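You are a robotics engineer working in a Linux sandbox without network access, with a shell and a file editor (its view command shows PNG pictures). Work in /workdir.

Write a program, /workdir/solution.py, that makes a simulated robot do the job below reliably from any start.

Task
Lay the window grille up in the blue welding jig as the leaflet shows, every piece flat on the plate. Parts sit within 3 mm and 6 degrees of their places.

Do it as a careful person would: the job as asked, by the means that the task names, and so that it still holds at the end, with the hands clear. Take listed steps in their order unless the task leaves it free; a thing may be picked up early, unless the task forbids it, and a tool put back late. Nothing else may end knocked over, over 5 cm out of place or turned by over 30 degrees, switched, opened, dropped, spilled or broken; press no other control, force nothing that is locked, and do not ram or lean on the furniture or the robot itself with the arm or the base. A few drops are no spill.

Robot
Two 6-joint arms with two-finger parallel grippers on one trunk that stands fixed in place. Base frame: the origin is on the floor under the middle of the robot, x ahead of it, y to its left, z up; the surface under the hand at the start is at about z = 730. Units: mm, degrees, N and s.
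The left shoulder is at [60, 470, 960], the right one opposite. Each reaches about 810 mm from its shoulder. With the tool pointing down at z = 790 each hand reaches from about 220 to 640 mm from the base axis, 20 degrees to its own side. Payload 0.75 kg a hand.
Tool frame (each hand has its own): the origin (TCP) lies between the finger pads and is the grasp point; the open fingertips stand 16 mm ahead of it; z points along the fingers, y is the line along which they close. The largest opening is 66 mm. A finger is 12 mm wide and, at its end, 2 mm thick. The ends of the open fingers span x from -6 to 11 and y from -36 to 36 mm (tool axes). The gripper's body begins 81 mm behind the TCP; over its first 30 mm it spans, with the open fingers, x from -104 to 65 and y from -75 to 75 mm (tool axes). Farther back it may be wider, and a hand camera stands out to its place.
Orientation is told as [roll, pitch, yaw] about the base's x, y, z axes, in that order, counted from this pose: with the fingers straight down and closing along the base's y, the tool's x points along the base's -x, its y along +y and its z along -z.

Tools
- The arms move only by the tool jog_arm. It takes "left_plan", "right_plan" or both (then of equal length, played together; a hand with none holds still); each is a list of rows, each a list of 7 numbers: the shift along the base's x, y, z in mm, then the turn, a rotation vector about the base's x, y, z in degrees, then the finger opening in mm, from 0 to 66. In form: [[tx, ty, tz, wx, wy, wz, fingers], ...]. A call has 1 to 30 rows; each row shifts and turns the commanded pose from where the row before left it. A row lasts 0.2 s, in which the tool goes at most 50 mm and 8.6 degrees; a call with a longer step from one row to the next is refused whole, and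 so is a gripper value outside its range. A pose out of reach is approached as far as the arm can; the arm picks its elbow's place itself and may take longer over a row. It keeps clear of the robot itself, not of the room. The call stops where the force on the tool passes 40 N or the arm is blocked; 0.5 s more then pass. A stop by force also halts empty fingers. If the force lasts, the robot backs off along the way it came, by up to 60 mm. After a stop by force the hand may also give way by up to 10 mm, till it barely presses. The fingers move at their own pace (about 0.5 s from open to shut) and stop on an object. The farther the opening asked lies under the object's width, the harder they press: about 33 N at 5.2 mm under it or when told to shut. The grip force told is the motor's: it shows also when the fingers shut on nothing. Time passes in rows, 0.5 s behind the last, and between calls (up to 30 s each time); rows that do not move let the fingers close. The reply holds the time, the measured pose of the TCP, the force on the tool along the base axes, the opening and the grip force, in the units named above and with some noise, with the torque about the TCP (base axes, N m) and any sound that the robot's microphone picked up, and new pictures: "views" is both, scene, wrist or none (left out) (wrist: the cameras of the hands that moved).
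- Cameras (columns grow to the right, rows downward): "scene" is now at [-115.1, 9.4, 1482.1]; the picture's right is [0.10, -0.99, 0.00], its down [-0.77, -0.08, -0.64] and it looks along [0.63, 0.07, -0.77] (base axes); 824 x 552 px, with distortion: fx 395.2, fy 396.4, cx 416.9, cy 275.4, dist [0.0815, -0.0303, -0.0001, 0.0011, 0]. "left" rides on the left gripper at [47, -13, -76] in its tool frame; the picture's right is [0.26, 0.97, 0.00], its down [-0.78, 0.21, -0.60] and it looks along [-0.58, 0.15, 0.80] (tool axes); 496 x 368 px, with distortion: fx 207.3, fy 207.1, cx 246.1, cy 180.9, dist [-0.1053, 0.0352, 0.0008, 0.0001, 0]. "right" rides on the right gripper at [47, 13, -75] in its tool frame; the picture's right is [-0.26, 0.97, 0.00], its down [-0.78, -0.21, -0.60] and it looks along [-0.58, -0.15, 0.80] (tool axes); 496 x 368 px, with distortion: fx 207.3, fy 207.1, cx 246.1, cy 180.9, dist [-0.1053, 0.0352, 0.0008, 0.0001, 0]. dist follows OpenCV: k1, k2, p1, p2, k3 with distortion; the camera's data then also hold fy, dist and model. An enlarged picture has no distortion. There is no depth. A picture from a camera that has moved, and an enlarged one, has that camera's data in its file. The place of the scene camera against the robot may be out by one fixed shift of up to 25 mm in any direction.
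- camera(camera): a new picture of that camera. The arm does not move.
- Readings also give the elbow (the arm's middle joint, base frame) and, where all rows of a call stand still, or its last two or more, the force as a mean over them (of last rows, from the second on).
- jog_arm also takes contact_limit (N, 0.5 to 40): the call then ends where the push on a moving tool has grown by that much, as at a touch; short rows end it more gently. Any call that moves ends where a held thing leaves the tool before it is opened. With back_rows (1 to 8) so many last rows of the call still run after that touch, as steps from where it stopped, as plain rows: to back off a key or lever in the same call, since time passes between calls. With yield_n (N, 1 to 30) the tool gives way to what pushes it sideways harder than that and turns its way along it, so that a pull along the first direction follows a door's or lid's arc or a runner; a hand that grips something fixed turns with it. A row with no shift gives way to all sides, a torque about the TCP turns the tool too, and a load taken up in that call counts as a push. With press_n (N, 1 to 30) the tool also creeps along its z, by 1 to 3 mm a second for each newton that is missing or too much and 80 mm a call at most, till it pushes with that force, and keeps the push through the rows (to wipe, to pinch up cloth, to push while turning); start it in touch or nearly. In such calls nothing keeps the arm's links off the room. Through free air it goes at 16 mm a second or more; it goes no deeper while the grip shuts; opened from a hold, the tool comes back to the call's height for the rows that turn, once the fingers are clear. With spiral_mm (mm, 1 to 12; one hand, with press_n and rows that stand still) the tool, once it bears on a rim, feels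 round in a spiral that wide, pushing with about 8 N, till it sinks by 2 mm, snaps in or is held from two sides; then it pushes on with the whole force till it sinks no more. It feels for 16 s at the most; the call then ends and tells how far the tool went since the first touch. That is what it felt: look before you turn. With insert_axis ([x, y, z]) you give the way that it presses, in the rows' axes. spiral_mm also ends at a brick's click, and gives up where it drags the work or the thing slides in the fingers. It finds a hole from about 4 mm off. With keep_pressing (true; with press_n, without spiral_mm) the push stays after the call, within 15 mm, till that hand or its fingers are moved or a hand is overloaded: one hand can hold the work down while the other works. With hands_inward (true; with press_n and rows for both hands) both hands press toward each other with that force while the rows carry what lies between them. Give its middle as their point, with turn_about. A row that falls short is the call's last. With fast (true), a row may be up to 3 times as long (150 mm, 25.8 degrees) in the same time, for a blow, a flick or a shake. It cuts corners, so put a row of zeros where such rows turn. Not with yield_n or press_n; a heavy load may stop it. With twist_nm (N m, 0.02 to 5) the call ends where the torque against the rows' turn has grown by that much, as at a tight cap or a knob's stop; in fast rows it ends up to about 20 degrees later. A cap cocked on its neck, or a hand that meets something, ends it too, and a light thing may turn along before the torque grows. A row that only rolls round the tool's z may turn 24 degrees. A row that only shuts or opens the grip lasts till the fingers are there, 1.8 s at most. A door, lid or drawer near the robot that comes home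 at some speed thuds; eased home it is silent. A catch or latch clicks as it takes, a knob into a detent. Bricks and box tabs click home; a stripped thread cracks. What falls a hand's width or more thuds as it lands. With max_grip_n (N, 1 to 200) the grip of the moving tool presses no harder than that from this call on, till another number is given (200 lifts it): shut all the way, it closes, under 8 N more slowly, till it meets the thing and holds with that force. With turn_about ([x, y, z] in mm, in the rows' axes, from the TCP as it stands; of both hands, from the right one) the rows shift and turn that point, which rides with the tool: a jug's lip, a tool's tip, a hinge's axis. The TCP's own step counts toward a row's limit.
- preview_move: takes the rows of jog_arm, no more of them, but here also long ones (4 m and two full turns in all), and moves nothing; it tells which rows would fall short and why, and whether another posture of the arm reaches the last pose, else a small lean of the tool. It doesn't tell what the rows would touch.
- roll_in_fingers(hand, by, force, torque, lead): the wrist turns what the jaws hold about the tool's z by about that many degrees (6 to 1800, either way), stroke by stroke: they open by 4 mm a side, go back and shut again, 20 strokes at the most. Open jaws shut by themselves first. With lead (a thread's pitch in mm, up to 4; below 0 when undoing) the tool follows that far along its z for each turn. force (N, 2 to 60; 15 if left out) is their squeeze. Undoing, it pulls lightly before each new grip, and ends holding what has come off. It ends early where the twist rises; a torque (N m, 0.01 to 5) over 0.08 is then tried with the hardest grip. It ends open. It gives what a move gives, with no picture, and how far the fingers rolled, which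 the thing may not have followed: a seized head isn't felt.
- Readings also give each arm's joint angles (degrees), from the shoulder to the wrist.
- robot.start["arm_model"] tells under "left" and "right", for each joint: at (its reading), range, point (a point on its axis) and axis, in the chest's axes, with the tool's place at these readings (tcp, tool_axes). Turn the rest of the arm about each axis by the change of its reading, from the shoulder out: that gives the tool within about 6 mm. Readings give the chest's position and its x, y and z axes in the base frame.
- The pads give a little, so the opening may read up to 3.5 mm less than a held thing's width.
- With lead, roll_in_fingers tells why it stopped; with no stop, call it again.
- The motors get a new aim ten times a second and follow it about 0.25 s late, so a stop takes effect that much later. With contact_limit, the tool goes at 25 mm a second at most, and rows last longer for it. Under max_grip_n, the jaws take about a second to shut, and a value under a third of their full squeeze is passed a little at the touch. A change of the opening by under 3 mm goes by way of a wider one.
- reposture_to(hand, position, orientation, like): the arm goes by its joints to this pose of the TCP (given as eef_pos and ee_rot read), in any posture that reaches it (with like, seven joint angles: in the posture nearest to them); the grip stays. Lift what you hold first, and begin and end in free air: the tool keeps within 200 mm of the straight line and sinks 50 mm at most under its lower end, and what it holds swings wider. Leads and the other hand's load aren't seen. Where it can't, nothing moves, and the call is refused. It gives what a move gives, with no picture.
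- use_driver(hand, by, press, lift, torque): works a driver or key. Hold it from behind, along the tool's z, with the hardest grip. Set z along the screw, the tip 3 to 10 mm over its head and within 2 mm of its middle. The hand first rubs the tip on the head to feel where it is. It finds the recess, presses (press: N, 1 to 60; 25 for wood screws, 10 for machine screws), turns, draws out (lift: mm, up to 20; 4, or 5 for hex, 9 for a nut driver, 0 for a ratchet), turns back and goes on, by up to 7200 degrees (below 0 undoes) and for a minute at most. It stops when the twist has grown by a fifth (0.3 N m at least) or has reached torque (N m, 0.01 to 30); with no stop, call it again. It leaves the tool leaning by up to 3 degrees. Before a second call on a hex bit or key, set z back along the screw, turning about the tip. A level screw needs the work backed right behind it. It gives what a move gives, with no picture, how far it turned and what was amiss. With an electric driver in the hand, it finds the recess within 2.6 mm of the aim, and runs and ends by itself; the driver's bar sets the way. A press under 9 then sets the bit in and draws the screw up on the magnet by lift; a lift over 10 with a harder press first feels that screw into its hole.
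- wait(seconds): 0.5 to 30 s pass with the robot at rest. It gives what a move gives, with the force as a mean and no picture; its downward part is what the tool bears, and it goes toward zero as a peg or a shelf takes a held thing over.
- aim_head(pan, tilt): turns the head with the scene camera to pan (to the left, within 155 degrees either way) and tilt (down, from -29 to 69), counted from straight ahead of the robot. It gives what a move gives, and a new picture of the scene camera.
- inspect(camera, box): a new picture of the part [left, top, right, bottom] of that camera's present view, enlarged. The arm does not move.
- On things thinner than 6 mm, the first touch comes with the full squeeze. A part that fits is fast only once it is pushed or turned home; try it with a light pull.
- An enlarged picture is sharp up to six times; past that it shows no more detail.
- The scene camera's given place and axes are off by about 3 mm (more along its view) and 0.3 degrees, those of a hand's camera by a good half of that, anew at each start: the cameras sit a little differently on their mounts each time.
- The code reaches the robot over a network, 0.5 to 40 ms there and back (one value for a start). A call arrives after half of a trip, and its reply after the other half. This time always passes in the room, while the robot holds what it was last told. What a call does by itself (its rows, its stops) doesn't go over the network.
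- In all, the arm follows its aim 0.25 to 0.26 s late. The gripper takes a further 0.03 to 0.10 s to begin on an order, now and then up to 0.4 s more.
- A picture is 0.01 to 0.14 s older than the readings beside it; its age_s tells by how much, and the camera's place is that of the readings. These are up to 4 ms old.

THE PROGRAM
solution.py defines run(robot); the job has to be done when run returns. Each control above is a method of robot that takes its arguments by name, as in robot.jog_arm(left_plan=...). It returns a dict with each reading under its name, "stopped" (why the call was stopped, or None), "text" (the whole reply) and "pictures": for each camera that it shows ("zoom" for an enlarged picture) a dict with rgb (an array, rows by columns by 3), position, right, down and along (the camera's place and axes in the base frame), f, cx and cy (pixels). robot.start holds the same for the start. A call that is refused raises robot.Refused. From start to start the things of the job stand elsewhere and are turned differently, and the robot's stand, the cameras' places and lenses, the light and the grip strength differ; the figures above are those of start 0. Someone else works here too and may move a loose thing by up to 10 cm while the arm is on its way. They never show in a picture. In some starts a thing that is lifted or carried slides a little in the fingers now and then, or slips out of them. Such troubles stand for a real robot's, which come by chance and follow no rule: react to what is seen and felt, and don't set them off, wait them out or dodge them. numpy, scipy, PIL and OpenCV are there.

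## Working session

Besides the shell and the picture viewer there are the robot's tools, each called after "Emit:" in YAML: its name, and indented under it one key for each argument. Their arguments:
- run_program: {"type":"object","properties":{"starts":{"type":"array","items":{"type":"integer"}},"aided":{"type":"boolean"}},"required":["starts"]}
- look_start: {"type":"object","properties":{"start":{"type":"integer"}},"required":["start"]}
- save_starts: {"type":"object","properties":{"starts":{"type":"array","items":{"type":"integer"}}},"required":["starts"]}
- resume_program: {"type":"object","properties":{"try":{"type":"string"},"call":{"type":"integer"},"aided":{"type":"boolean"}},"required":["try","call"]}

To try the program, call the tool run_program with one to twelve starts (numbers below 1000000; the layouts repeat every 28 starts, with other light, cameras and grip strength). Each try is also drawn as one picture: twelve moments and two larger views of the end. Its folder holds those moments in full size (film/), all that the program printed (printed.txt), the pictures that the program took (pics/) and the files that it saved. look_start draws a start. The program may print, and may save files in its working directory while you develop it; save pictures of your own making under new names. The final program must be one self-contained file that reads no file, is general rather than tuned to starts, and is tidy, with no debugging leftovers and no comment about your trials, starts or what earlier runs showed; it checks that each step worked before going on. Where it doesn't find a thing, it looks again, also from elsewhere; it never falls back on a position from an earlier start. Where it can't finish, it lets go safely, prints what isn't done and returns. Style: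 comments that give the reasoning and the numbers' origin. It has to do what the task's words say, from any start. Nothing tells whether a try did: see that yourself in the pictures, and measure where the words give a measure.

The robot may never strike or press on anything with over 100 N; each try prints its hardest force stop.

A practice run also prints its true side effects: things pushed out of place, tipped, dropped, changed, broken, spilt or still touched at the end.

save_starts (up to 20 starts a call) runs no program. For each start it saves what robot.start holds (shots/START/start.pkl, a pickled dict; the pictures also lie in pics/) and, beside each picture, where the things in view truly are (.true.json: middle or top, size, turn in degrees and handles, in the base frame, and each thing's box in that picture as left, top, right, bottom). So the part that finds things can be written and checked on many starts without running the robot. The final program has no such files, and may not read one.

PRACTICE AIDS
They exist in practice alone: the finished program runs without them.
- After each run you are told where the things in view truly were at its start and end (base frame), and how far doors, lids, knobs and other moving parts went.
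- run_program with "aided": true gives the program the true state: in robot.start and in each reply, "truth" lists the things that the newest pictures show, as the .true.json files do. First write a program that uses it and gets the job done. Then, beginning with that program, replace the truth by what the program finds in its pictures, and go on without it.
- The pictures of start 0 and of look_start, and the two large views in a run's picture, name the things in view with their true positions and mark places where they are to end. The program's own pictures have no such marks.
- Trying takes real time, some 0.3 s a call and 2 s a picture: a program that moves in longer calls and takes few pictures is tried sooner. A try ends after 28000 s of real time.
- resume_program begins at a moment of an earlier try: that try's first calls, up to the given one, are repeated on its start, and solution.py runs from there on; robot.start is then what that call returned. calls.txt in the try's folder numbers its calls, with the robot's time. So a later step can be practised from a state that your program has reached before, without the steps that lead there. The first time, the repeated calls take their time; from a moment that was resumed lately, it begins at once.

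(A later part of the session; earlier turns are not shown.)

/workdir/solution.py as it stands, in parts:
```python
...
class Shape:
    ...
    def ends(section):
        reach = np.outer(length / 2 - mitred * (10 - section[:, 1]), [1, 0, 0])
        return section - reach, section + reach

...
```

Emit:
run_program:
  starts: [131,132,133,134,140,141]

```text
start 131: the program ran to its end; ended at 1184 s after 727 calls; force stops 0; side effects: none; picture: runs/034_start131/film.png
truly, at the start (base frame, mm): welding jig middle [578.0, -40.0, 754.0], turned -90.0 degrees; long mitred tube middle [680.0, 324.0, 752.0], turned -81.0 degrees; long mitred tube middle [353.0, 5.0, 750.0], turned 73.0 degrees; short mitred tube middle [568.0, 257.0, 752.0], turned -90.0 degrees; short mitred tube middle [375.0, 345.0, 752.0], turned -108.0 degrees; square-cut tube middle [620.0, 257.0, 752.0], turned -90.0 degrees; square-cut tube middle [482.0, 215.0, 752.0], turned -110.0 degrees; round hoop middle [420.0, -281.0, 752.0], turned 154.0 degrees; round hoop middle [413.0, -422.0, 752.0], turned -120.0 degrees; round hoop middle [687.0, -234.0, 752.0], turned -103.0 degrees; round hoop middle [526.0, -339.0, 752.0], turned 138.0 degrees; brass square middle [314.0, -151.0, 740.0], turned -141.0 degrees; brass square middle [496.0, -222.0, 752.0], turned -174.0 degrees; brass oval middle [332.0, -314.0, 740.0], turned -166.0 degrees; brass oval middle [768.0, -326.0, 751.0], turned 95.0 degrees; white job board middle [563.0, -40.0, 736.0], turned -90.0 degrees
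truly, at the end (base frame, mm): welding jig middle [574.0, -38.0, 754.0], turned -89.0 degrees; long mitred tube middle [663.0, -38.0, 764.0], turned -89.0 degrees; long mitred tube middle [485.0, -39.0, 764.0], turned 91.0 degrees; short mitred tube middle [575.0, -148.0, 764.0], turned -179.0 degrees; short mitred tube middle [572.0, 71.0, 764.0], turned 1.0 degrees; square-cut tube middle [575.0, -75.0, 764.0], turned 1.0 degrees; square-cut tube middle [573.0, -2.0, 764.0], turned -179.0 degrees; round hoop middle [522.0, -112.0, 764.0], turned 164.0 degrees; round hoop middle [627.0, -111.0, 764.0], turned 177.0 degrees; round hoop middle [626.0, 36.0, 764.0], turned -50.0 degrees; round hoop middle [520.0, 35.0, 764.0], turned 154.0 degrees; brass square middle [575.0, -112.0, 764.0], turned 135.0 degrees; brass square middle [572.0, 35.0, 764.0], turned 135.0 degrees; brass oval middle [534.0, -39.0, 764.0], turned -91.0 degrees; brass oval middle [612.0, -39.0, 764.0], turned 91.0 degrees; cloth middle [402.0, -611.0, 741.0], its own corners [[429.0, -651.0, 731.0], [463.0, -552.0, 731.0], [326.0, -530.0, 731.0], [337.0, -671.0, 733.0]], 54% lying open
Trouble: the square-cut tube is not where it was
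The grille is laid up.

start 132: the program ran to its end; ended at 1221 s after 757 calls; force stops 0; side effects: none; picture: runs/034_start132/film.png
truly, at the start (base frame, mm): welding jig middle [578.0, 10.0, 754.0], turned -90.0 degrees; long mitred tube middle [673.0, 307.0, 752.0], turned -90.0 degrees; long mitred tube middle [463.0, 307.0, 752.0], turned -90.0 degrees; short mitred tube middle [336.0, 330.0, 740.0], turned -90.0 degrees; short mitred tube middle [333.0, 125.0, 748.0], turned -50.0 degrees; square-cut tube middle [620.0, 307.0, 752.0], turned -90.0 degrees; square-cut tube middle [743.0, 272.0, 752.0], turned -82.0 degrees; round hoop middle [572.0, -426.0, 750.0], turned 133.0 degrees; round hoop middle [372.0, -300.0, 752.0], turned 54.0 degrees; round hoop middle [401.0, -78.0, 752.0], turned -6.0 degrees; round hoop middle [698.0, -303.0, 752.0], turned -138.0 degrees; brass square middle [568.0, -313.0, 752.0], turned -51.0 degrees; brass square middle [494.0, -215.0, 752.0], turned 9.0 degrees; brass oval middle [467.0, -383.0, 752.0], turned 23.0 degrees; brass oval middle [327.0, -160.0, 746.0], turned -91.0 degrees; white job board middle [563.0, 10.0, 736.0], turned -90.0 degrees
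truly, at the end (base frame, mm): welding jig middle [575.0, 9.0, 754.0], turned -90.0 degrees; long mitred tube middle [664.0, 8.0, 764.0], turned -90.0 degrees; long mitred tube middle [486.0, 9.0, 764.0], turned 90.0 degrees; short mitred tube middle [574.0, -101.0, 764.0], turned 180.0 degrees; short mitred tube middle [574.0, 119.0, 764.0], turned 0.0 degrees; square-cut tube middle [575.0, 46.0, 764.0], turned 179.0 degrees; square-cut tube middle [574.0, -28.0, 764.0], turned 0.0 degrees; round hoop middle [523.0, 82.0, 764.0], turned -120.0 degrees; round hoop middle [628.0, -65.0, 764.0], turned -51.0 degrees; round hoop middle [522.0, -64.0, 764.0], turned -26.0 degrees; round hoop middle [629.0, 81.0, 764.0], turned -115.0 degrees; brass square middle [575.0, 83.0, 764.0], turned 46.0 degrees; brass square middle [575.0, -65.0, 764.0], turned 45.0 degrees; brass oval middle [615.0, 9.0, 764.0], turned -90.0 degrees; brass oval middle [535.0, 9.0, 764.0], turned 89.0 degrees; cloth middle [402.0, -561.0, 741.0], its own corners [[429.0, -601.0, 731.0], [463.0, -502.0, 731.0], [326.0, -480.0, 731.0], [337.0, -621.0, 733.0]], 54% lying open
The grille is laid up.

start 133: the program ran to its end; ended at 1178 s after 730 calls; force stops 0; side effects: none; picture: runs/034_start133/film.png
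truly, at the start (base frame, mm): welding jig middle [578.0, 10.0, 754.0], turned -90.0 degrees; long mitred tube middle [648.0, 372.0, 752.0], turned 75.0 degrees; long mitred tube middle [463.0, 307.0, 752.0], turned -90.0 degrees; short mitred tube middle [568.0, 307.0, 752.0], turned -90.0 degrees; short mitred tube middle [322.0, 320.0, 740.0], turned -83.0 degrees; square-cut tube middle [770.0, 322.0, 751.0], turned 43.0 degrees; square-cut tube middle [401.0, 198.0, 752.0], turned -87.0 degrees; round hoop middle [331.0, -118.0, 740.0], turned -24.0 degrees; round hoop middle [343.0, -233.0, 747.0], turned -29.0 degrees; round hoop middle [530.0, -222.0, 752.0], turned 88.0 degrees; round hoop middle [659.0, -411.0, 752.0], turned 3.0 degrees; brass square middle [577.0, -454.0, 740.0], turned 96.0 degrees; brass square middle [576.0, -357.0, 752.0], turned 80.0 degrees; brass oval middle [369.0, 54.0, 752.0], turned 17.0 degrees; brass oval middle [684.0, -297.0, 752.0], turned -81.0 degrees; white job board middle [563.0, 10.0, 736.0], turned -90.0 degrees
truly, at the end (base frame, mm): welding jig middle [578.0, 8.0, 754.0], turned -90.0 degrees; long mitred tube middle [667.0, 8.0, 764.0], turned -90.0 degrees; long mitred tube middle [488.0, 10.0, 764.0], turned 90.0 degrees; short mitred tube middle [578.0, 118.0, 764.0], turned 0.0 degrees; short mitred tube middle [576.0, -101.0, 764.0], turned 180.0 degrees; square-cut tube middle [577.0, -28.0, 764.0], turned 0.0 degrees; square-cut tube middle [578.0, 45.0, 764.0], turned 180.0 degrees; round hoop middle [524.0, -64.0, 764.0], turned 10.0 degrees; round hoop middle [525.0, 81.0, 764.0], turned -126.0 degrees; round hoop middle [631.0, -65.0, 764.0], turned 107.0 degrees; round hoop middle [631.0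, 81.0, 764.0], turned 75.0 degrees; brass square middle [579.0, 81.0, 764.0], turned -138.0 degrees; brass square middle [576.0, -64.0, 764.0], turned 134.0 degrees; brass oval middle [538.0, 9.0, 764.0], turned -91.0 degrees; brass oval middle [618.0, 8.0, 764.0], turned -90.0 degrees; cloth middle [402.0, -561.0, 741.0], its own corners [[429.0, -601.0, 731.0], [463.0, -502.0, 731.0], [326.0, -480.0, 731.0], [337.0, -621.0, 733.0]], 54% lying open
Trouble: the round hoop is not under the hand
The grille is laid up.

start 134: the program ran to its end; ended at 1307 s after 793 calls; force stops 0; side effects: none; picture: runs/034_start134/film.png
truly, at the start (base frame, mm): welding jig middle [578.0, -90.0, 754.0], turned -90.0 degrees; long mitred tube middle [645.0, 187.0, 752.0], turned 91.0 degrees; long mitred tube middle [463.0, 207.0, 752.0], turned -90.0 degrees; short mitred tube middle [565.0, 266.0, 752.0], turned -90.0 degrees; short mitred tube middle [345.0, 212.0, 750.0], turned -38.0 degrees; square-cut tube middle [726.0, 289.0, 752.0], turned 75.0 degrees; square-cut tube middle [374.0, -55.0, 752.0], turned 78.0 degrees; round hoop middle [448.0, -494.0, 752.0], turned -164.0 degrees; round hoop middle [473.0, -402.0, 752.0], turned -65.0 degrees; round hoop middle [729.0, -283.0, 752.0], turned -31.0 degrees; round hoop middle [595.0, -525.0, 750.0], turned 19.0 degrees; brass square middle [377.0, -295.0, 752.0], turned -132.0 degrees; brass square middle [380.0, -409.0, 752.0], turned -83.0 degrees; brass oval middle [343.0, -183.0, 748.0], turned -89.0 degrees; brass oval middle [595.0, -387.0, 752.0], turned 51.0 degrees; white job board middle [563.0, -90.0, 736.0], turned -90.0 degrees
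truly, at the end (base frame, mm): welding jig middle [574.0, -87.0, 754.0], turned -90.0 degrees; long mitred tube middle [663.0, -86.0, 764.0], turned -90.0 degrees; long mitred tube middle [485.0, -87.0, 764.0], turned 90.0 degrees; short mitred tube middle [573.0, 22.0, 764.0], turned 1.0 degrees; short mitred tube middle [574.0, -196.0, 764.0], turned -180.0 degrees; square-cut tube middle [573.0, -50.0, 764.0], turned -180.0 degrees; square-cut tube middle [574.0, -124.0, 764.0], turned 1.0 degrees; round hoop middle [628.0, -160.0, 764.0], turned -28.0 degrees; round hoop middle [522.0, -161.0, 764.0], turned -55.0 degrees; round hoop middle [627.0, -14.0, 764.0], turned 11.0 degrees; round hoop middle [521.0, -15.0, 764.0], turned 114.0 degrees; brass square middle [574.0, -160.0, 764.0], turned -134.0 degrees; brass square middle [573.0, -14.0, 764.0], turned 47.0 degrees; brass oval middle [614.0, -87.0, 764.0], turned 90.0 degrees; brass oval middle [534.0, -87.0, 764.0], turned 90.0 degrees; cloth middle [402.0, -661.0, 741.0], its own corners [[429.0, -701.0, 731.0], [463.0, -602.0, 731.0], [326.0, -580.0, 731.0], [337.0, -721.0, 733.0]], 54% lying open
The grille is laid up.

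start 140: the program ran to its end; ended at 1160 s after 748 calls; force stops 0; side effects: none; picture: runs/034_start140/film.png
truly, at the start (base frame, mm): welding jig middle [578.0, 10.0, 754.0], turned -90.0 degrees; long mitred tube middle [713.0, 346.0, 752.0], turned -98.0 degrees; long mitred tube middle [469.0, 375.0, 752.0], turned 89.0 degrees; short mitred tube middle [562.0, 340.0, 752.0], turned -91.0 degrees; short mitred tube middle [374.0, 232.0, 752.0], turned 61.0 degrees; square-cut tube middle [620.0, 307.0, 752.0], turned -90.0 degrees; square-cut tube middle [663.0, 359.0, 752.0], turned -89.0 degrees; round hoop middle [410.0, -357.0, 752.0], turned -23.0 degrees; round hoop middle [657.0, -373.0, 752.0], turned 86.0 degrees; round hoop middle [496.0, -428.0, 749.0], turned -14.0 degrees; round hoop middle [619.0, -453.0, 740.0], turned -22.0 degrees; brass square middle [381.0, 8.0, 752.0], turned -133.0 degrees; brass square middle [597.0, -243.0, 752.0], turned 115.0 degrees; brass oval middle [320.0, -95.0, 740.0], turned -29.0 degrees; brass oval middle [512.0, -181.0, 752.0], turned 86.0 degrees; white job board middle [563.0, 10.0, 736.0], turned -90.0 degrees
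truly, at the end (base frame, mm): welding jig middle [575.0, 10.0, 754.0], turned -90.0 degrees; long mitred tube middle [664.0, 11.0, 764.0], turned -90.0 degrees; long mitred tube middle [485.0, 9.0, 764.0], turned 90.0 degrees; short mitred tube middle [575.0, -99.0, 764.0], turned -180.0 degrees; short mitred tube middle [572.0, 120.0, 764.0], turned 0.0 degrees; square-cut tube middle [575.0, 47.0, 764.0], turned -180.0 degrees; square-cut tube middle [576.0, -26.0, 764.0], turned 0.0 degrees; round hoop middle [523.0, -63.0, 764.0], turned -18.0 degrees; round hoop middle [628.0, 84.0, 764.0], turned 103.0 degrees; round hoop middle [628.0, -62.0, 764.0], turned 50.0 degrees; round hoop middle [521.0, 83.0, 764.0], turned 13.0 degrees; brass square middle [573.0, 84.0, 764.0], turned -135.0 degrees; brass square middle [576.0, -63.0, 764.0], turned 137.0 degrees; brass oval middle [535.0, 10.0, 764.0], turned 90.0 degrees; brass oval middle [614.0, 10.0, 764.0], turned 91.0 degrees; cloth middle [402.0, -561.0, 741.0], its own corners [[429.0, -601.0, 731.0], [463.0, -502.0, 731.0], [326.0, -480.0, 731.0], [337.0, -621.0, 733.0]], 54% lying open
Trouble: the square-cut tube is not where it was
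The grille is laid up.

start 141: the program ran to its end; ended at 1239 s after 778 calls; force stops 0; side effects: none; picture: runs/034_start141/film.png
truly, at the start (base frame, mm): welding jig middle [578.0, -90.0, 754.0], turned -90.0 degrees; long mitred tube middle [697.0, 283.0, 752.0], turned -84.0 degrees; long mitred tube middle [463.0, 207.0, 752.0], turned -90.0 degrees; short mitred tube middle [372.0, 259.0, 752.0], turned -93.0 degrees; short mitred tube middle [413.0, 207.0, 752.0], turned -90.0 degrees; square-cut tube middle [620.0, 207.0, 752.0], turned -90.0 degrees; square-cut tube middle [506.0, 171.0, 752.0], turned 90.0 degrees; round hoop middle [386.0, -171.0, 752.0], turned 137.0 degrees; round hoop middle [586.0, -294.0, 752.0], turned -179.0 degrees; round hoop middle [712.0, -461.0, 752.0], turned 162.0 degrees; round hoop middle [620.0, -514.0, 752.0], turned -5.0 degrees; brass square middle [352.0, -303.0, 748.0], turned 179.0 degrees; brass square middle [323.0, -380.0, 740.0], turned 74.0 degrees; brass oval middle [324.0, -55.0, 740.0], turned -135.0 degrees; brass oval middle [409.0, -475.0, 752.0], turned -91.0 degrees; white job board middle [563.0, -90.0, 736.0], turned -90.0 degrees
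truly, at the end (base frame, mm): welding jig middle [575.0, -89.0, 754.0], turned -91.0 degrees; long mitred tube middle [664.0, -91.0, 764.0], turned -91.0 degrees; long mitred tube middle [486.0, -88.0, 764.0], turned 89.0 degrees; short mitred tube middle [576.0, 20.0, 764.0], turned -1.0 degrees; short mitred tube middle [572.0, -199.0, 764.0], turned 179.0 degrees; square-cut tube middle [574.0, -126.0, 764.0], turned -1.0 degrees; square-cut tube middle [576.0, -53.0, 764.0], turned -1.0 degrees; round hoop middle [629.0, -17.0, 764.0], turned 99.0 degrees; round hoop middle [521.0, -162.0, 764.0], turned -126.0 degrees; round hoop middle [523.0, -16.0, 764.0], turned -132.0 degrees; round hoop middle [627.0, -163.0, 764.0], turned 25.0 degrees; brass square middle [575.0, -17.0, 764.0], turned 44.0 degrees; brass square middle [573.0, -163.0, 764.0], turned 44.0 degrees; brass oval middle [535.0, -89.0, 764.0], turned -91.0 degrees; brass oval middle [615.0, -90.0, 764.0], turned 90.0 degrees; cloth middle [402.0, -661.0, 741.0], its own corners [[429.0, -701.0, 731.0], [463.0, -602.0, 731.0], [326.0, -580.0, 731.0], [337.0, -721.0, 733.0]], 54% lying open
Trouble: the round hoop is not under the hand
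The grille is laid up.
```

```bash
cd /workdir && cmp solution.py runs/034_start141/solution.py && echo same && python3 dev/chk.py <<'EOF'
131 574 -38 -89 663 -38 485 -39 575 -148 572 71 575 -75 573 -2 522 -112 627 -111 626 36 520 35 575 -112 572 35 534 -39 612 -39
132 575 9 -90 664 8 486 9 574 -101 574 119 575 46 574 -28 523 82 628 -65 522 -64 629 81 575 83 575 -65 615 9 535 9
133 578 8 -90 667 8 488 10 578 118 576 -101 577 -28 578 45 524 -64 525 81 631 -65 631 81 579 81 576 -64 538 9 618 8
134 574 -87 -90 663 -86 485 -87 573 22 574 -196 573 -50 574 -124 628 -160 522 -161 627 -14 521 -15 574 -160 573 -14 614 -87 534 -87
140 575 10 -90 664 11 485 9 575 -99 572 120 575 47 576 -26 523 -63 628 84 628 -62 521 83 573 84 576 -63 535 10 614 10
141 575 -89 -91 664 -91 486 -88 576 20 572 -199 574 -126 576 -53 629 -17 521 -162 523 -16 627 -163 575 -17 573 -163 535 -89 615 -90
EOF
ls runs/034_start140/pics | sort -n | tail -2
```

```text
same
131 jig [574.  -38.4 -89.4] long 0.8 long 0.6 short 0.3 short 0.9 bar 0.6 bar 0.6 hoop 0.2 hoop 0.8 hoop 0.7 hoop 0.8 sq 0.5 sq 1.2 oval 0.4 oval 2.0 | max 2.0
132 jig [574.9   8.8 -90.3] long 0.5 long 0.7 short 0.3 short 1.6 bar 0.6 bar 0.8 hoop 0.7 hoop 0.6 hoop 0.5 hoop 0.9 sq 1.1 sq 0.9 oval 0.5 oval 0.2 | max 1.6
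133 jig [577.7   8.4 -90.3] long 0.2 long 1.1 short 0.3 short 1.2 bar 0.5 bar 0.1 hoop 0.6 hoop 0.8 hoop 0.7 hoop 0.3 sq 1.0 sq 1.5 oval 0.4 oval 0.6 | max 1.5
134 jig [573.9 -87.2 -89.7] long 0.8 long 0.9 short 0.7 short 1.1 bar 0.9 bar 0.3 hoop 0.6 hoop 0.8 hoop 0.6 hoop 0.8 sq 0.5 sq 0.5 oval 0.4 oval 0.5 | max 1.1
140 jig [574.8  10.4 -89.7] long 0.3 long 0.9 short 0.6 short 2.2 bar 0.4 bar 1.0 hoop 0.8 hoop 0.7 hoop 0.5 hoop 0.4 sq 1.4 sq 0.8 oval 0.2 oval 0.8 | max 2.2
141 jig [575.  -89.5 -90.7] long 0.7 long 0.6 short 0.5 short 1.7 bar 0.6 bar 0.6 hoop 0.1 hoop 0.1 hoop 0.4 hoop 0.3 sq 1.1 sq 1.2 oval 0.3 oval 0.3 | max 1.7
795_zoom.json
795_zoom.png
```

Emit:
run_program:
  starts: [143,146,148,150,151,152]

```text
start 143: the program ran to its end; ended at 1115 s after 738 calls; force stops 0; side effects: none; picture: runs/035_start143/film.png
truly, at the start (base frame, mm): welding jig middle [578.0, 60.0, 754.0], turned -90.0 degrees; long mitred tube middle [673.0, 357.0, 752.0], turned -90.0 degrees; long mitred tube middle [327.0, 349.0, 746.0], turned -72.0 degrees; short mitred tube middle [560.0, 455.0, 752.0], turned 93.0 degrees; short mitred tube middle [493.0, 312.0, 752.0], turned -169.0 degrees; square-cut tube middle [614.0, 440.0, 752.0], turned 94.0 degrees; square-cut tube middle [483.0, 446.0, 752.0], turned 109.0 degrees; round hoop middle [350.0, -92.0, 748.0], turned 127.0 degrees; round hoop middle [621.0, -401.0, 740.0], turned 125.0 degrees; round hoop middle [718.0, -264.0, 752.0], turned -4.0 degrees; round hoop middle [431.0, -333.0, 752.0], turned -72.0 degrees; brass square middle [471.0, -237.0, 752.0], turned -167.0 degrees; brass square middle [351.0, -298.0, 748.0], turned -80.0 degrees; brass oval middle [389.0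, 29.0, 752.0], turned 57.0 degrees; brass oval middle [513.0, -148.0, 752.0], turned 112.0 degrees; white job board middle [563.0, 60.0, 736.0], turned -90.0 degrees
truly, at the end (base frame, mm): welding jig middle [577.0, 61.0, 754.0], turned -89.0 degrees; long mitred tube middle [666.0, 62.0, 764.0], turned -89.0 degrees; long mitred tube middle [487.0, 60.0, 764.0], turned 91.0 degrees; short mitred tube middle [578.0, -49.0, 764.0], turned -180.0 degrees; short mitred tube middle [574.0, 170.0, 764.0], turned 1.0 degrees; square-cut tube middle [577.0, 24.0, 764.0], turned -179.0 degrees; square-cut tube middle [576.0, 98.0, 764.0], turned 0.0 degrees; round hoop middle [630.0, -12.0, 764.0], turned 30.0 degrees; round hoop middle [523.0, 134.0, 764.0], turned 172.0 degrees; round hoop middle [629.0, 135.0, 764.0], turned 38.0 degrees; round hoop middle [525.0, -13.0, 764.0], turned -67.0 degrees; brass square middle [577.0, -13.0, 764.0], turned -134.0 degrees; brass square middle [575.0, 134.0, 764.0], turned 137.0 degrees; brass oval middle [537.0, 60.0, 764.0], turned -89.0 degrees; brass oval middle [616.0, 61.0, 764.0], turned -89.0 degrees; cloth middle [402.0, -511.0, 741.0], its own corners [[429.0, -551.0, 731.0], [463.0, -452.0, 731.0], [326.0, -430.0, 731.0], [337.0, -571.0, 733.0]], 54% lying open
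Trouble: the round hoop is not under the hand
The grille is laid up.

start 146: the program ran to its end; ended at 1099 s after 677 calls; force stops 0; side effects: none; picture: runs/035_start146/film.png
truly, at the start (base frame, mm): welding jig middle [578.0, -40.0, 754.0], turned -90.0 degrees; long mitred tube middle [735.0, 322.0, 752.0], turned 125.0 degrees; long mitred tube middle [463.0, 257.0, 752.0], turned -90.0 degrees; short mitred tube middle [568.0, 257.0, 752.0], turned -90.0 degrees; short mitred tube middle [345.0, 146.0, 750.0], turned -155.0 degrees; square-cut tube middle [622.0, 307.0, 752.0], turned -88.0 degrees; square-cut tube middle [414.0, 356.0, 752.0], turned -81.0 degrees; round hoop middle [351.0, -260.0, 748.0], turned -125.0 degrees; round hoop middle [335.0, -368.0, 740.0], turned 172.0 degrees; round hoop middle [622.0, -253.0, 752.0], turned -104.0 degrees; round hoop middle [624.0, -484.0, 748.0], turned -36.0 degrees; brass square middle [415.0, -384.0, 752.0], turned -8.0 degrees; brass square middle [534.0, -432.0, 752.0], turned -130.0 degrees; brass oval middle [314.0, -162.0, 740.0], turned -5.0 degrees; brass oval middle [743.0, -372.0, 752.0], turned -163.0 degrees; white job board middle [563.0, -40.0, 736.0], turned -90.0 degrees
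truly, at the end (base frame, mm): welding jig middle [575.0, -40.0, 754.0], turned -91.0 degrees; long mitred tube middle [664.0, -41.0, 764.0], turned -91.0 degrees; long mitred tube middle [486.0, -38.0, 764.0], turned 89.0 degrees; short mitred tube middle [573.0, -149.0, 764.0], turned 179.0 degrees; short mitred tube middle [576.0, 70.0, 764.0], turned -1.0 degrees; square-cut tube middle [574.0, -77.0, 764.0], turned -1.0 degrees; square-cut tube middle [576.0, -4.0, 764.0], turned 179.0 degrees; round hoop middle [628.0, -114.0, 764.0], turned 138.0 degrees; round hoop middle [521.0, -113.0, 764.0], turned 160.0 degrees; round hoop middle [628.0, 33.0, 764.0], turned -71.0 degrees; round hoop middle [523.0, 33.0, 764.0], turned 34.0 degrees; brass square middle [576.0, -113.0, 764.0], turned 45.0 degrees; brass square middle [575.0, 33.0, 764.0], turned -135.0 degrees; brass oval middle [535.0, -40.0, 764.0], turned 90.0 degrees; brass oval middle [614.0, -40.0, 764.0], turned -89.0 degrees; cloth middle [402.0, -611.0, 741.0], its own corners [[429.0, -651.0, 731.0], [463.0, -552.0, 731.0], [326.0, -530.0, 731.0], [337.0, -671.0, 733.0]], 54% lying open
The grille is laid up.

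start 148: the program ran to its end; ended at 1114 s after 737 calls; force stops 0; side effects: none; picture: runs/035_start148/film.png
truly, at the start (base frame, mm): welding jig middle [563.0, 24.0, 754.0], turned -2.0 degrees; long mitred tube middle [658.0, 364.0, 752.0], turned -92.0 degrees; long mitred tube middle [720.0, 340.0, 752.0], turned -96.0 degrees; short mitred tube middle [560.0, 390.0, 752.0], turned -90.0 degrees; short mitred tube middle [476.0, 300.0, 752.0], turned 63.0 degrees; square-cut tube middle [610.0, 367.0, 752.0], turned 86.0 degrees; square-cut tube middle [331.0, 240.0, 740.0], turned 94.0 degrees; round hoop middle [524.0, -429.0, 749.0], turned 129.0 degrees; round hoop middle [633.0, -463.0, 740.0], turned -37.0 degrees; round hoop middle [694.0, -371.0, 752.0], turned -167.0 degrees; round hoop middle [512.0, -185.0, 752.0], turned -24.0 degrees; brass square middle [627.0, -176.0, 752.0], turned 5.0 degrees; brass square middle [351.0, -208.0, 748.0], turned 83.0 degrees; brass oval middle [349.0, 80.0, 749.0], turned -70.0 degrees; brass oval middle [554.0, -283.0, 752.0], turned 49.0 degrees; white job board middle [563.0, 10.0, 736.0], turned -90.0 degrees
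truly, at the end (base frame, mm): welding jig middle [562.0, 23.0, 754.0], turned -3.0 degrees; long mitred tube middle [566.0, 112.0, 764.0], turned -3.0 degrees; long mitred tube middle [556.0, -66.0, 764.0], turned 177.0 degrees; short mitred tube middle [671.0, 19.0, 764.0], turned -93.0 degrees; short mitred tube middle [452.0, 28.0, 764.0], turned 87.0 degrees; square-cut tube middle [599.0, 22.0, 764.0], turned 87.0 degrees; square-cut tube middle [526.0, 25.0, 764.0], turned 87.0 degrees; round hoop middle [486.0, -26.0, 764.0], turned 139.0 degrees; round hoop middle [492.0, 79.0, 764.0], turned 20.0 degrees; round hoop middle [637.0, 72.0, 764.0], turned -141.0 degrees; round hoop middle [632.0, -33.0, 764.0], turned -22.0 degrees; brass square middle [635.0, 21.0, 764.0], turned 42.0 degrees; brass square middle [489.0, 28.0, 764.0], turned 42.0 degrees; brass oval middle [563.0, 63.0, 764.0], turned -1.0 degrees; brass oval middle [560.0, -16.0, 764.0], turned 178.0 degrees; cloth middle [402.0, -561.0, 741.0], its own corners [[429.0, -601.0, 731.0], [463.0, -502.0, 731.0], [326.0, -480.0, 731.0], [337.0, -621.0, 733.0]], 54% lying open
The grille is laid up.

start 150: the program ran to its end; ended at 1159 s after 728 calls; force stops 0; side effects: none; picture: runs/035_start150/film.png
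truly, at the start (base frame, mm): welding jig middle [578.0, -40.0, 754.0], turned -90.0 degrees; long mitred tube middle [727.0, 323.0, 752.0], turned -75.0 degrees; long mitred tube middle [347.0, 236.0, 740.0], turned 91.0 degrees; short mitred tube middle [568.0, 257.0, 752.0], turned -90.0 degrees; short mitred tube middle [413.0, 257.0, 752.0], turned -90.0 degrees; square-cut tube middle [620.0, 257.0, 752.0], turned -90.0 degrees; square-cut tube middle [493.0, 301.0, 752.0], turned -119.0 degrees; round hoop middle [335.0, -194.0, 740.0], turned 53.0 degrees; round hoop middle [535.0, -495.0, 746.0], turned 87.0 degrees; round hoop middle [541.0, -328.0, 752.0], turned 74.0 degrees; round hoop middle [626.0, -477.0, 750.0], turned 116.0 degrees; brass square middle [716.0, -256.0, 752.0], turned -3.0 degrees; brass square middle [723.0, -357.0, 752.0], turned -127.0 degrees; brass oval middle [405.0, -72.0, 752.0], turned 173.0 degrees; brass oval middle [351.0, -300.0, 749.0], turned -125.0 degrees; white job board middle [563.0, -40.0, 736.0], turned -90.0 degrees
truly, at the end (base frame, mm): welding jig middle [577.0, -39.0, 754.0], turned -89.0 degrees; long mitred tube middle [666.0, -39.0, 764.0], turned -89.0 degrees; long mitred tube middle [488.0, -41.0, 764.0], turned 91.0 degrees; short mitred tube middle [579.0, -149.0, 764.0], turned -179.0 degrees; short mitred tube middle [574.0, 70.0, 764.0], turned 1.0 degrees; square-cut tube middle [577.0, -76.0, 764.0], turned 1.0 degrees; square-cut tube middle [576.0, -3.0, 764.0], turned -179.0 degrees; round hoop middle [526.0, -113.0, 764.0], turned 59.0 degrees; round hoop middle [630.0, -112.0, 764.0], turned 142.0 degrees; round hoop middle [524.0, 33.0, 764.0], turned 137.0 degrees; round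 hoop middle [629.0, 35.0, 764.0], turned -164.0 degrees; brass square middle [578.0, -112.0, 764.0], turned -44.0 degrees; brass square middle [576.0, 34.0, 764.0], turned -135.0 degrees; brass oval middle [538.0, -40.0, 764.0], turned -90.0 degrees; brass oval middle [616.0, -39.0, 764.0], turned 91.0 degrees; cloth middle [402.0, -611.0, 741.0], its own corners [[429.0, -651.0, 731.0], [463.0, -552.0, 731.0], [326.0, -530.0, 731.0], [337.0, -671.0, 733.0]], 54% lying open
The grille is laid up.

start 151: the program ran to its end; ended at 1056 s after 676 calls; force stops 0; side effects: none; picture: runs/035_start151/film.png
truly, at the start (base frame, mm): welding jig middle [578.0, 10.0, 754.0], turned -90.0 degrees; long mitred tube middle [728.0, 370.0, 752.0], turned -108.0 degrees; long mitred tube middle [463.0, 307.0, 752.0], turned -90.0 degrees; short mitred tube middle [568.0, 307.0, 752.0], turned -90.0 degrees; short mitred tube middle [349.0, 259.0, 750.0], turned -50.0 degrees; square-cut tube middle [636.0, 303.0, 752.0], turned 101.0 degrees; square-cut tube middle [515.0, 307.0, 752.0], turned -90.0 degrees; round hoop middle [605.0, -237.0, 752.0], turned -22.0 degrees; round hoop middle [418.0, -263.0, 752.0], turned 66.0 degrees; round hoop middle [699.0, -258.0, 752.0], turned 91.0 degrees; round hoop middle [575.0, -329.0, 752.0], turned 139.0 degrees; brass square middle [394.0, -22.0, 752.0], turned -14.0 degrees; brass square middle [327.0, -234.0, 740.0], turned -50.0 degrees; brass oval middle [348.0, -147.0, 749.0], turned 94.0 degrees; brass oval middle [447.0, -370.0, 752.0], turned -12.0 degrees; white job board middle [563.0, 10.0, 736.0], turned -90.0 degrees
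truly, at the end (base frame, mm): welding jig middle [573.0, 11.0, 754.0], turned -90.0 degrees; long mitred tube middle [662.0, 11.0, 764.0], turned -90.0 degrees; long mitred tube middle [484.0, 11.0, 764.0], turned 90.0 degrees; short mitred tube middle [572.0, -99.0, 764.0], turned -180.0 degrees; short mitred tube middle [572.0, 121.0, 764.0], turned 0.0 degrees; square-cut tube middle [574.0, -26.0, 764.0], turned -180.0 degrees; square-cut tube middle [573.0, 48.0, 764.0], turned 180.0 degrees; round hoop middle [520.0, 85.0, 764.0], turned 1.0 degrees; round hoop middle [521.0, -62.0, 764.0], turned 86.0 degrees; round hoop middle [626.0, 85.0, 764.0], turned 113.0 degrees; round hoop middle [625.0, -62.0, 764.0], turned 58.0 degrees; brass square middle [574.0, -62.0, 764.0], turned -46.0 degrees; brass square middle [573.0, 84.0, 764.0], turned -134.0 degrees; brass oval middle [612.0, 11.0, 764.0], turned 90.0 degrees; brass oval middle [533.0, 11.0, 764.0], turned 90.0 degrees; cloth middle [402.0, -561.0, 741.0], its own corners [[429.0, -601.0, 731.0], [463.0, -502.0, 731.0], [326.0, -480.0, 731.0], [337.0, -621.0, 733.0]], 54% lying open
Trouble: the short mitred tube is not where it was
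Trouble: the arm was stopped: stopped in row 9 (right hand): the held thing left the tool; the commanded pose is now the measured one
The grille is laid up.

start 152: the program ran to its end; ended at 1245 s after 800 calls; force stops 0; side effects: none; picture: runs/035_start152/film.png
truly, at the start (base frame, mm): welding jig middle [578.0, 10.0, 754.0], turned -90.0 degrees; long mitred tube middle [699.0, 401.0, 752.0], turned -96.0 degrees; long mitred tube middle [463.0, 307.0, 752.0], turned -90.0 degrees; short mitred tube middle [610.0, 353.0, 752.0], turned 92.0 degrees; short mitred tube middle [390.0, 326.0, 752.0], turned 107.0 degrees; square-cut tube middle [338.0, 146.0, 749.0], turned 33.0 degrees; square-cut tube middle [515.0, 307.0, 752.0], turned -90.0 degrees; round hoop middle [330.0, 46.0, 740.0], turned -148.0 degrees; round hoop middle [317.0, -165.0, 740.0], turned 44.0 degrees; round hoop middle [562.0, -186.0, 752.0], turned 20.0 degrees; round hoop middle [532.0, -425.0, 750.0], turned 7.0 degrees; brass square middle [670.0, -349.0, 752.0], turned 99.0 degrees; brass square middle [414.0, -52.0, 752.0], turned -24.0 degrees; brass oval middle [758.0, -292.0, 752.0], turned 134.0 degrees; brass oval middle [409.0, -336.0, 752.0], turned -150.0 degrees; white job board middle [563.0, 10.0, 736.0], turned -90.0 degrees
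truly, at the end (base frame, mm): welding jig middle [577.0, 11.0, 754.0], turned -90.0 degrees; long mitred tube middle [667.0, 9.0, 764.0], turned -90.0 degrees; long mitred tube middle [488.0, 10.0, 764.0], turned 90.0 degrees; short mitred tube middle [577.0, -99.0, 764.0], turned 180.0 degrees; short mitred tube middle [576.0, 120.0, 764.0], turned 0.0 degrees; square-cut tube middle [578.0, -26.0, 764.0], turned 180.0 degrees; square-cut tube middle [577.0, 47.0, 764.0], turned 180.0 degrees; round hoop middle [525.0, 84.0, 764.0], turned -64.0 degrees; round hoop middle [524.0, -63.0, 764.0], turned 20.0 degrees; round hoop middle [631.0, 83.0, 764.0], turned 87.0 degrees; round hoop middle [629.0, -63.0, 764.0], turned 69.0 degrees; brass square middle [577.0, 83.0, 764.0], turned 134.0 degrees; brass square middle [577.0, -63.0, 764.0], turned -46.0 degrees; brass oval middle [618.0, 10.0, 764.0], turned 90.0 degrees; brass oval middle [537.0, 10.0, 764.0], turned 89.0 degrees; cloth middle [402.0, -561.0, 741.0], its own corners [[429.0, -601.0, 731.0], [463.0, -502.0, 731.0], [326.0, -480.0, 731.0], [337.0, -621.0, 733.0]], 54% lying open
Trouble: the square-cut tube is not where it was
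The grille is laid up.
```

```bash
cd /workdir && cmp solution.py runs/035_start152/solution.py && echo same && python3 dev/chk.py <<'EOF'
143 577 61 -89 666 62 487 60 578 -49 574 170 577 24 576 98 630 -12 523 134 629 135 525 -13 577 -13 575 134 537 60 616 61
146 575 -40 -91 664 -41 486 -38 573 -149 576 70 574 -77 576 -4 628 -114 521 -113 628 33 523 33 576 -113 575 33 535 -40 614 -40
148 562 23 -3 566 112 556 -66 671 19 452 28 599 22 526 25 486 -26 492 79 637 72 632 -33 635 21 489 28 563 63 560 -16
150 577 -39 -89 666 -39 488 -41 579 -149 574 70 577 -76 576 -3 526 -113 630 -112 524 33 629 35 578 -112 576 34 538 -40 616 -39
151 573 11 -90 662 11 484 11 572 -99 572 121 574 -26 573 48 520 85 521 -62 626 85 625 -62 574 -62 573 84 612 11 533 11
152 577 11 -90 667 9 488 10 577 -99 576 120 578 -26 577 47 525 84 524 -63 631 83 629 -63 577 83 577 -63 618 10 537 10
EOF
python3 - <<'EOF'
import cv2,glob,os,numpy as np
ims=[]
for r in sorted(glob.glob('/workdir/runs/034_start*')+glob.glob('/workdir/runs/035_start*')):
    f=max(glob.glob(r+'/pics/*_zoom.png'),key=lambda f:int(os.path.basename(f).split('_')[0]))
    im=cv2.resize(cv2.imread(f),(480,322),interpolation=cv2.INTER_AREA)
    cv2.putText(im,r.split('start')[1],(6,24),0,0.8,(0,255,255),2); ims.append(im)
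cv2.imwrite('/tmp/ends.png',np.vstack([np.hstack(ims[i:i+3]) for i in range(0,12,3)]))
EOF
grep -h "Trouble\|Not done" runs/034_start*/printed.txt runs/035_start*/printed.txt | cut -c1-100 | sort | uniq -c; grep -l "Trouble" runs/03[45]_start*/printed.txt
```

```text
same
143 jig [576.7  60.8 -89.3] long 0.3 long 0.4 short 0.0 short 1.5 bar 0.2 bar 0.7 hoop 0.6 hoop 0.8 hoop 0.5 hoop 0.4 sq 0.8 sq 0.8 oval 0.3 oval 0.5 | max 1.5
146 jig [575.  -40.1 -90.6] long 0.5 long 1.3 short 1.3 short 0.3 bar 0.7 bar 0.8 hoop 0.8 hoop 0.4 hoop 0.9 hoop 0.7 sq 1.7 sq 0.7 oval 0.4 oval 0.8 | max 1.7
148 jig [561.8  23.1  -2.8] long 0.5 long 1.5 short 1.4 short 0.5 bar 1.0 bar 0.7 hoop 0.3 hoop 0.9 hoop 0.6 hoop 0.5 sq 1.5 sq 1.4 oval 0.8 oval 0.6 | max 1.5
150 jig [576.9 -39.3 -89.2] long 1.1 long 0.7 short 0.5 short 1.4 bar 0.5 bar 0.5 hoop 1.0 hoop 1.0 hoop 1.1 hoop 0.4 sq 0.5 sq 0.2 oval 0.8 oval 0.7 | max 1.4
151 jig [573.1  11.2 -90. ] long 0.6 long 0.4 short 1.2 short 1.0 bar 1.1 bar 0.3 hoop 0.7 hoop 0.9 hoop 0.7 hoop 1.1 sq 0.9 sq 0.3 oval 0.8 oval 0.4 | max 1.2
152 jig [577.3  10.5 -90.1] long 1.3 long 0.8 short 0.3 short 1.6 bar 0.8 bar 0.4 hoop 0.5 hoop 0.5 hoop 0.7 hoop 1.1 sq 0.8 sq 0.4 oval 1.1 oval 0.9 | max 1.6
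      1 Trouble: the arm was stopped: stopped in row 9 (right hand): the held thing left the tool; the comma
      3 Trouble: the round hoop is not under the hand
      1 Trouble: the short mitred tube is not where it was
      3 Trouble: the square-cut tube is not where it was
runs/034_start131/printed.txt
runs/034_start133/printed.txt
runs/034_start140/printed.txt
runs/034_start141/printed.txt
runs/035_start143/printed.txt
runs/035_start151/printed.txt
runs/035_start152/printed.txt
```

View /tmp/ends.png

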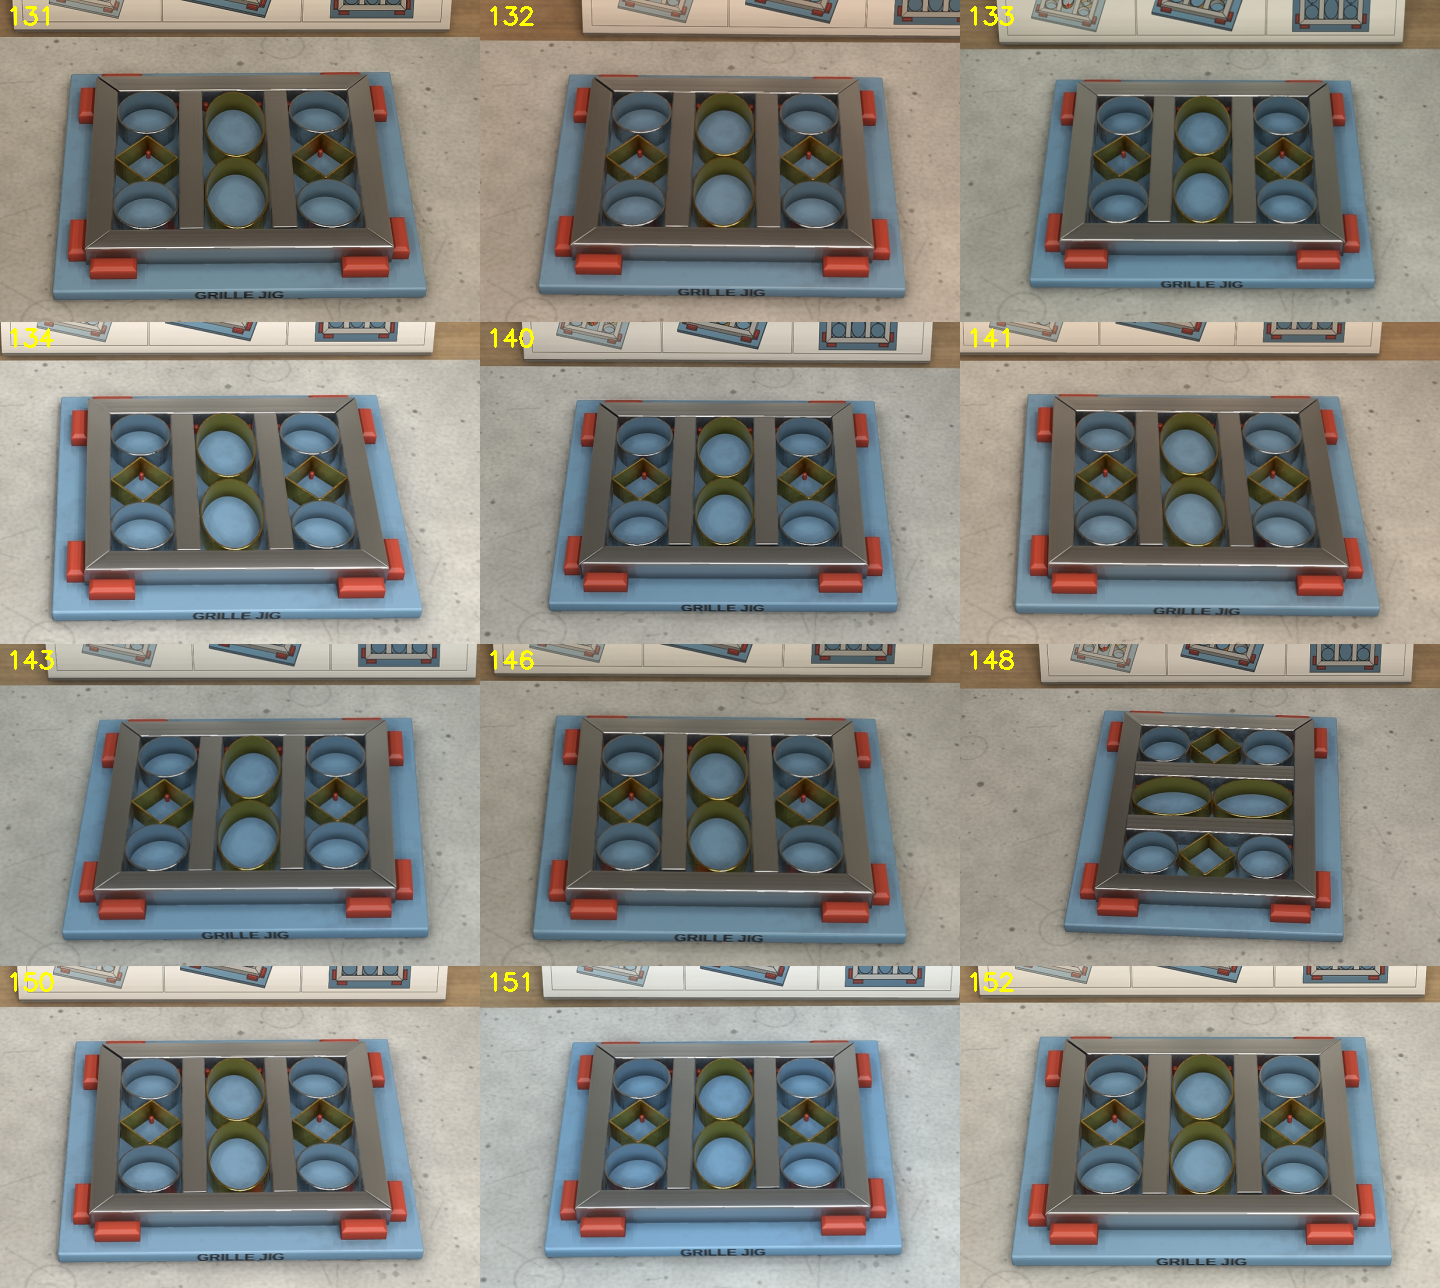

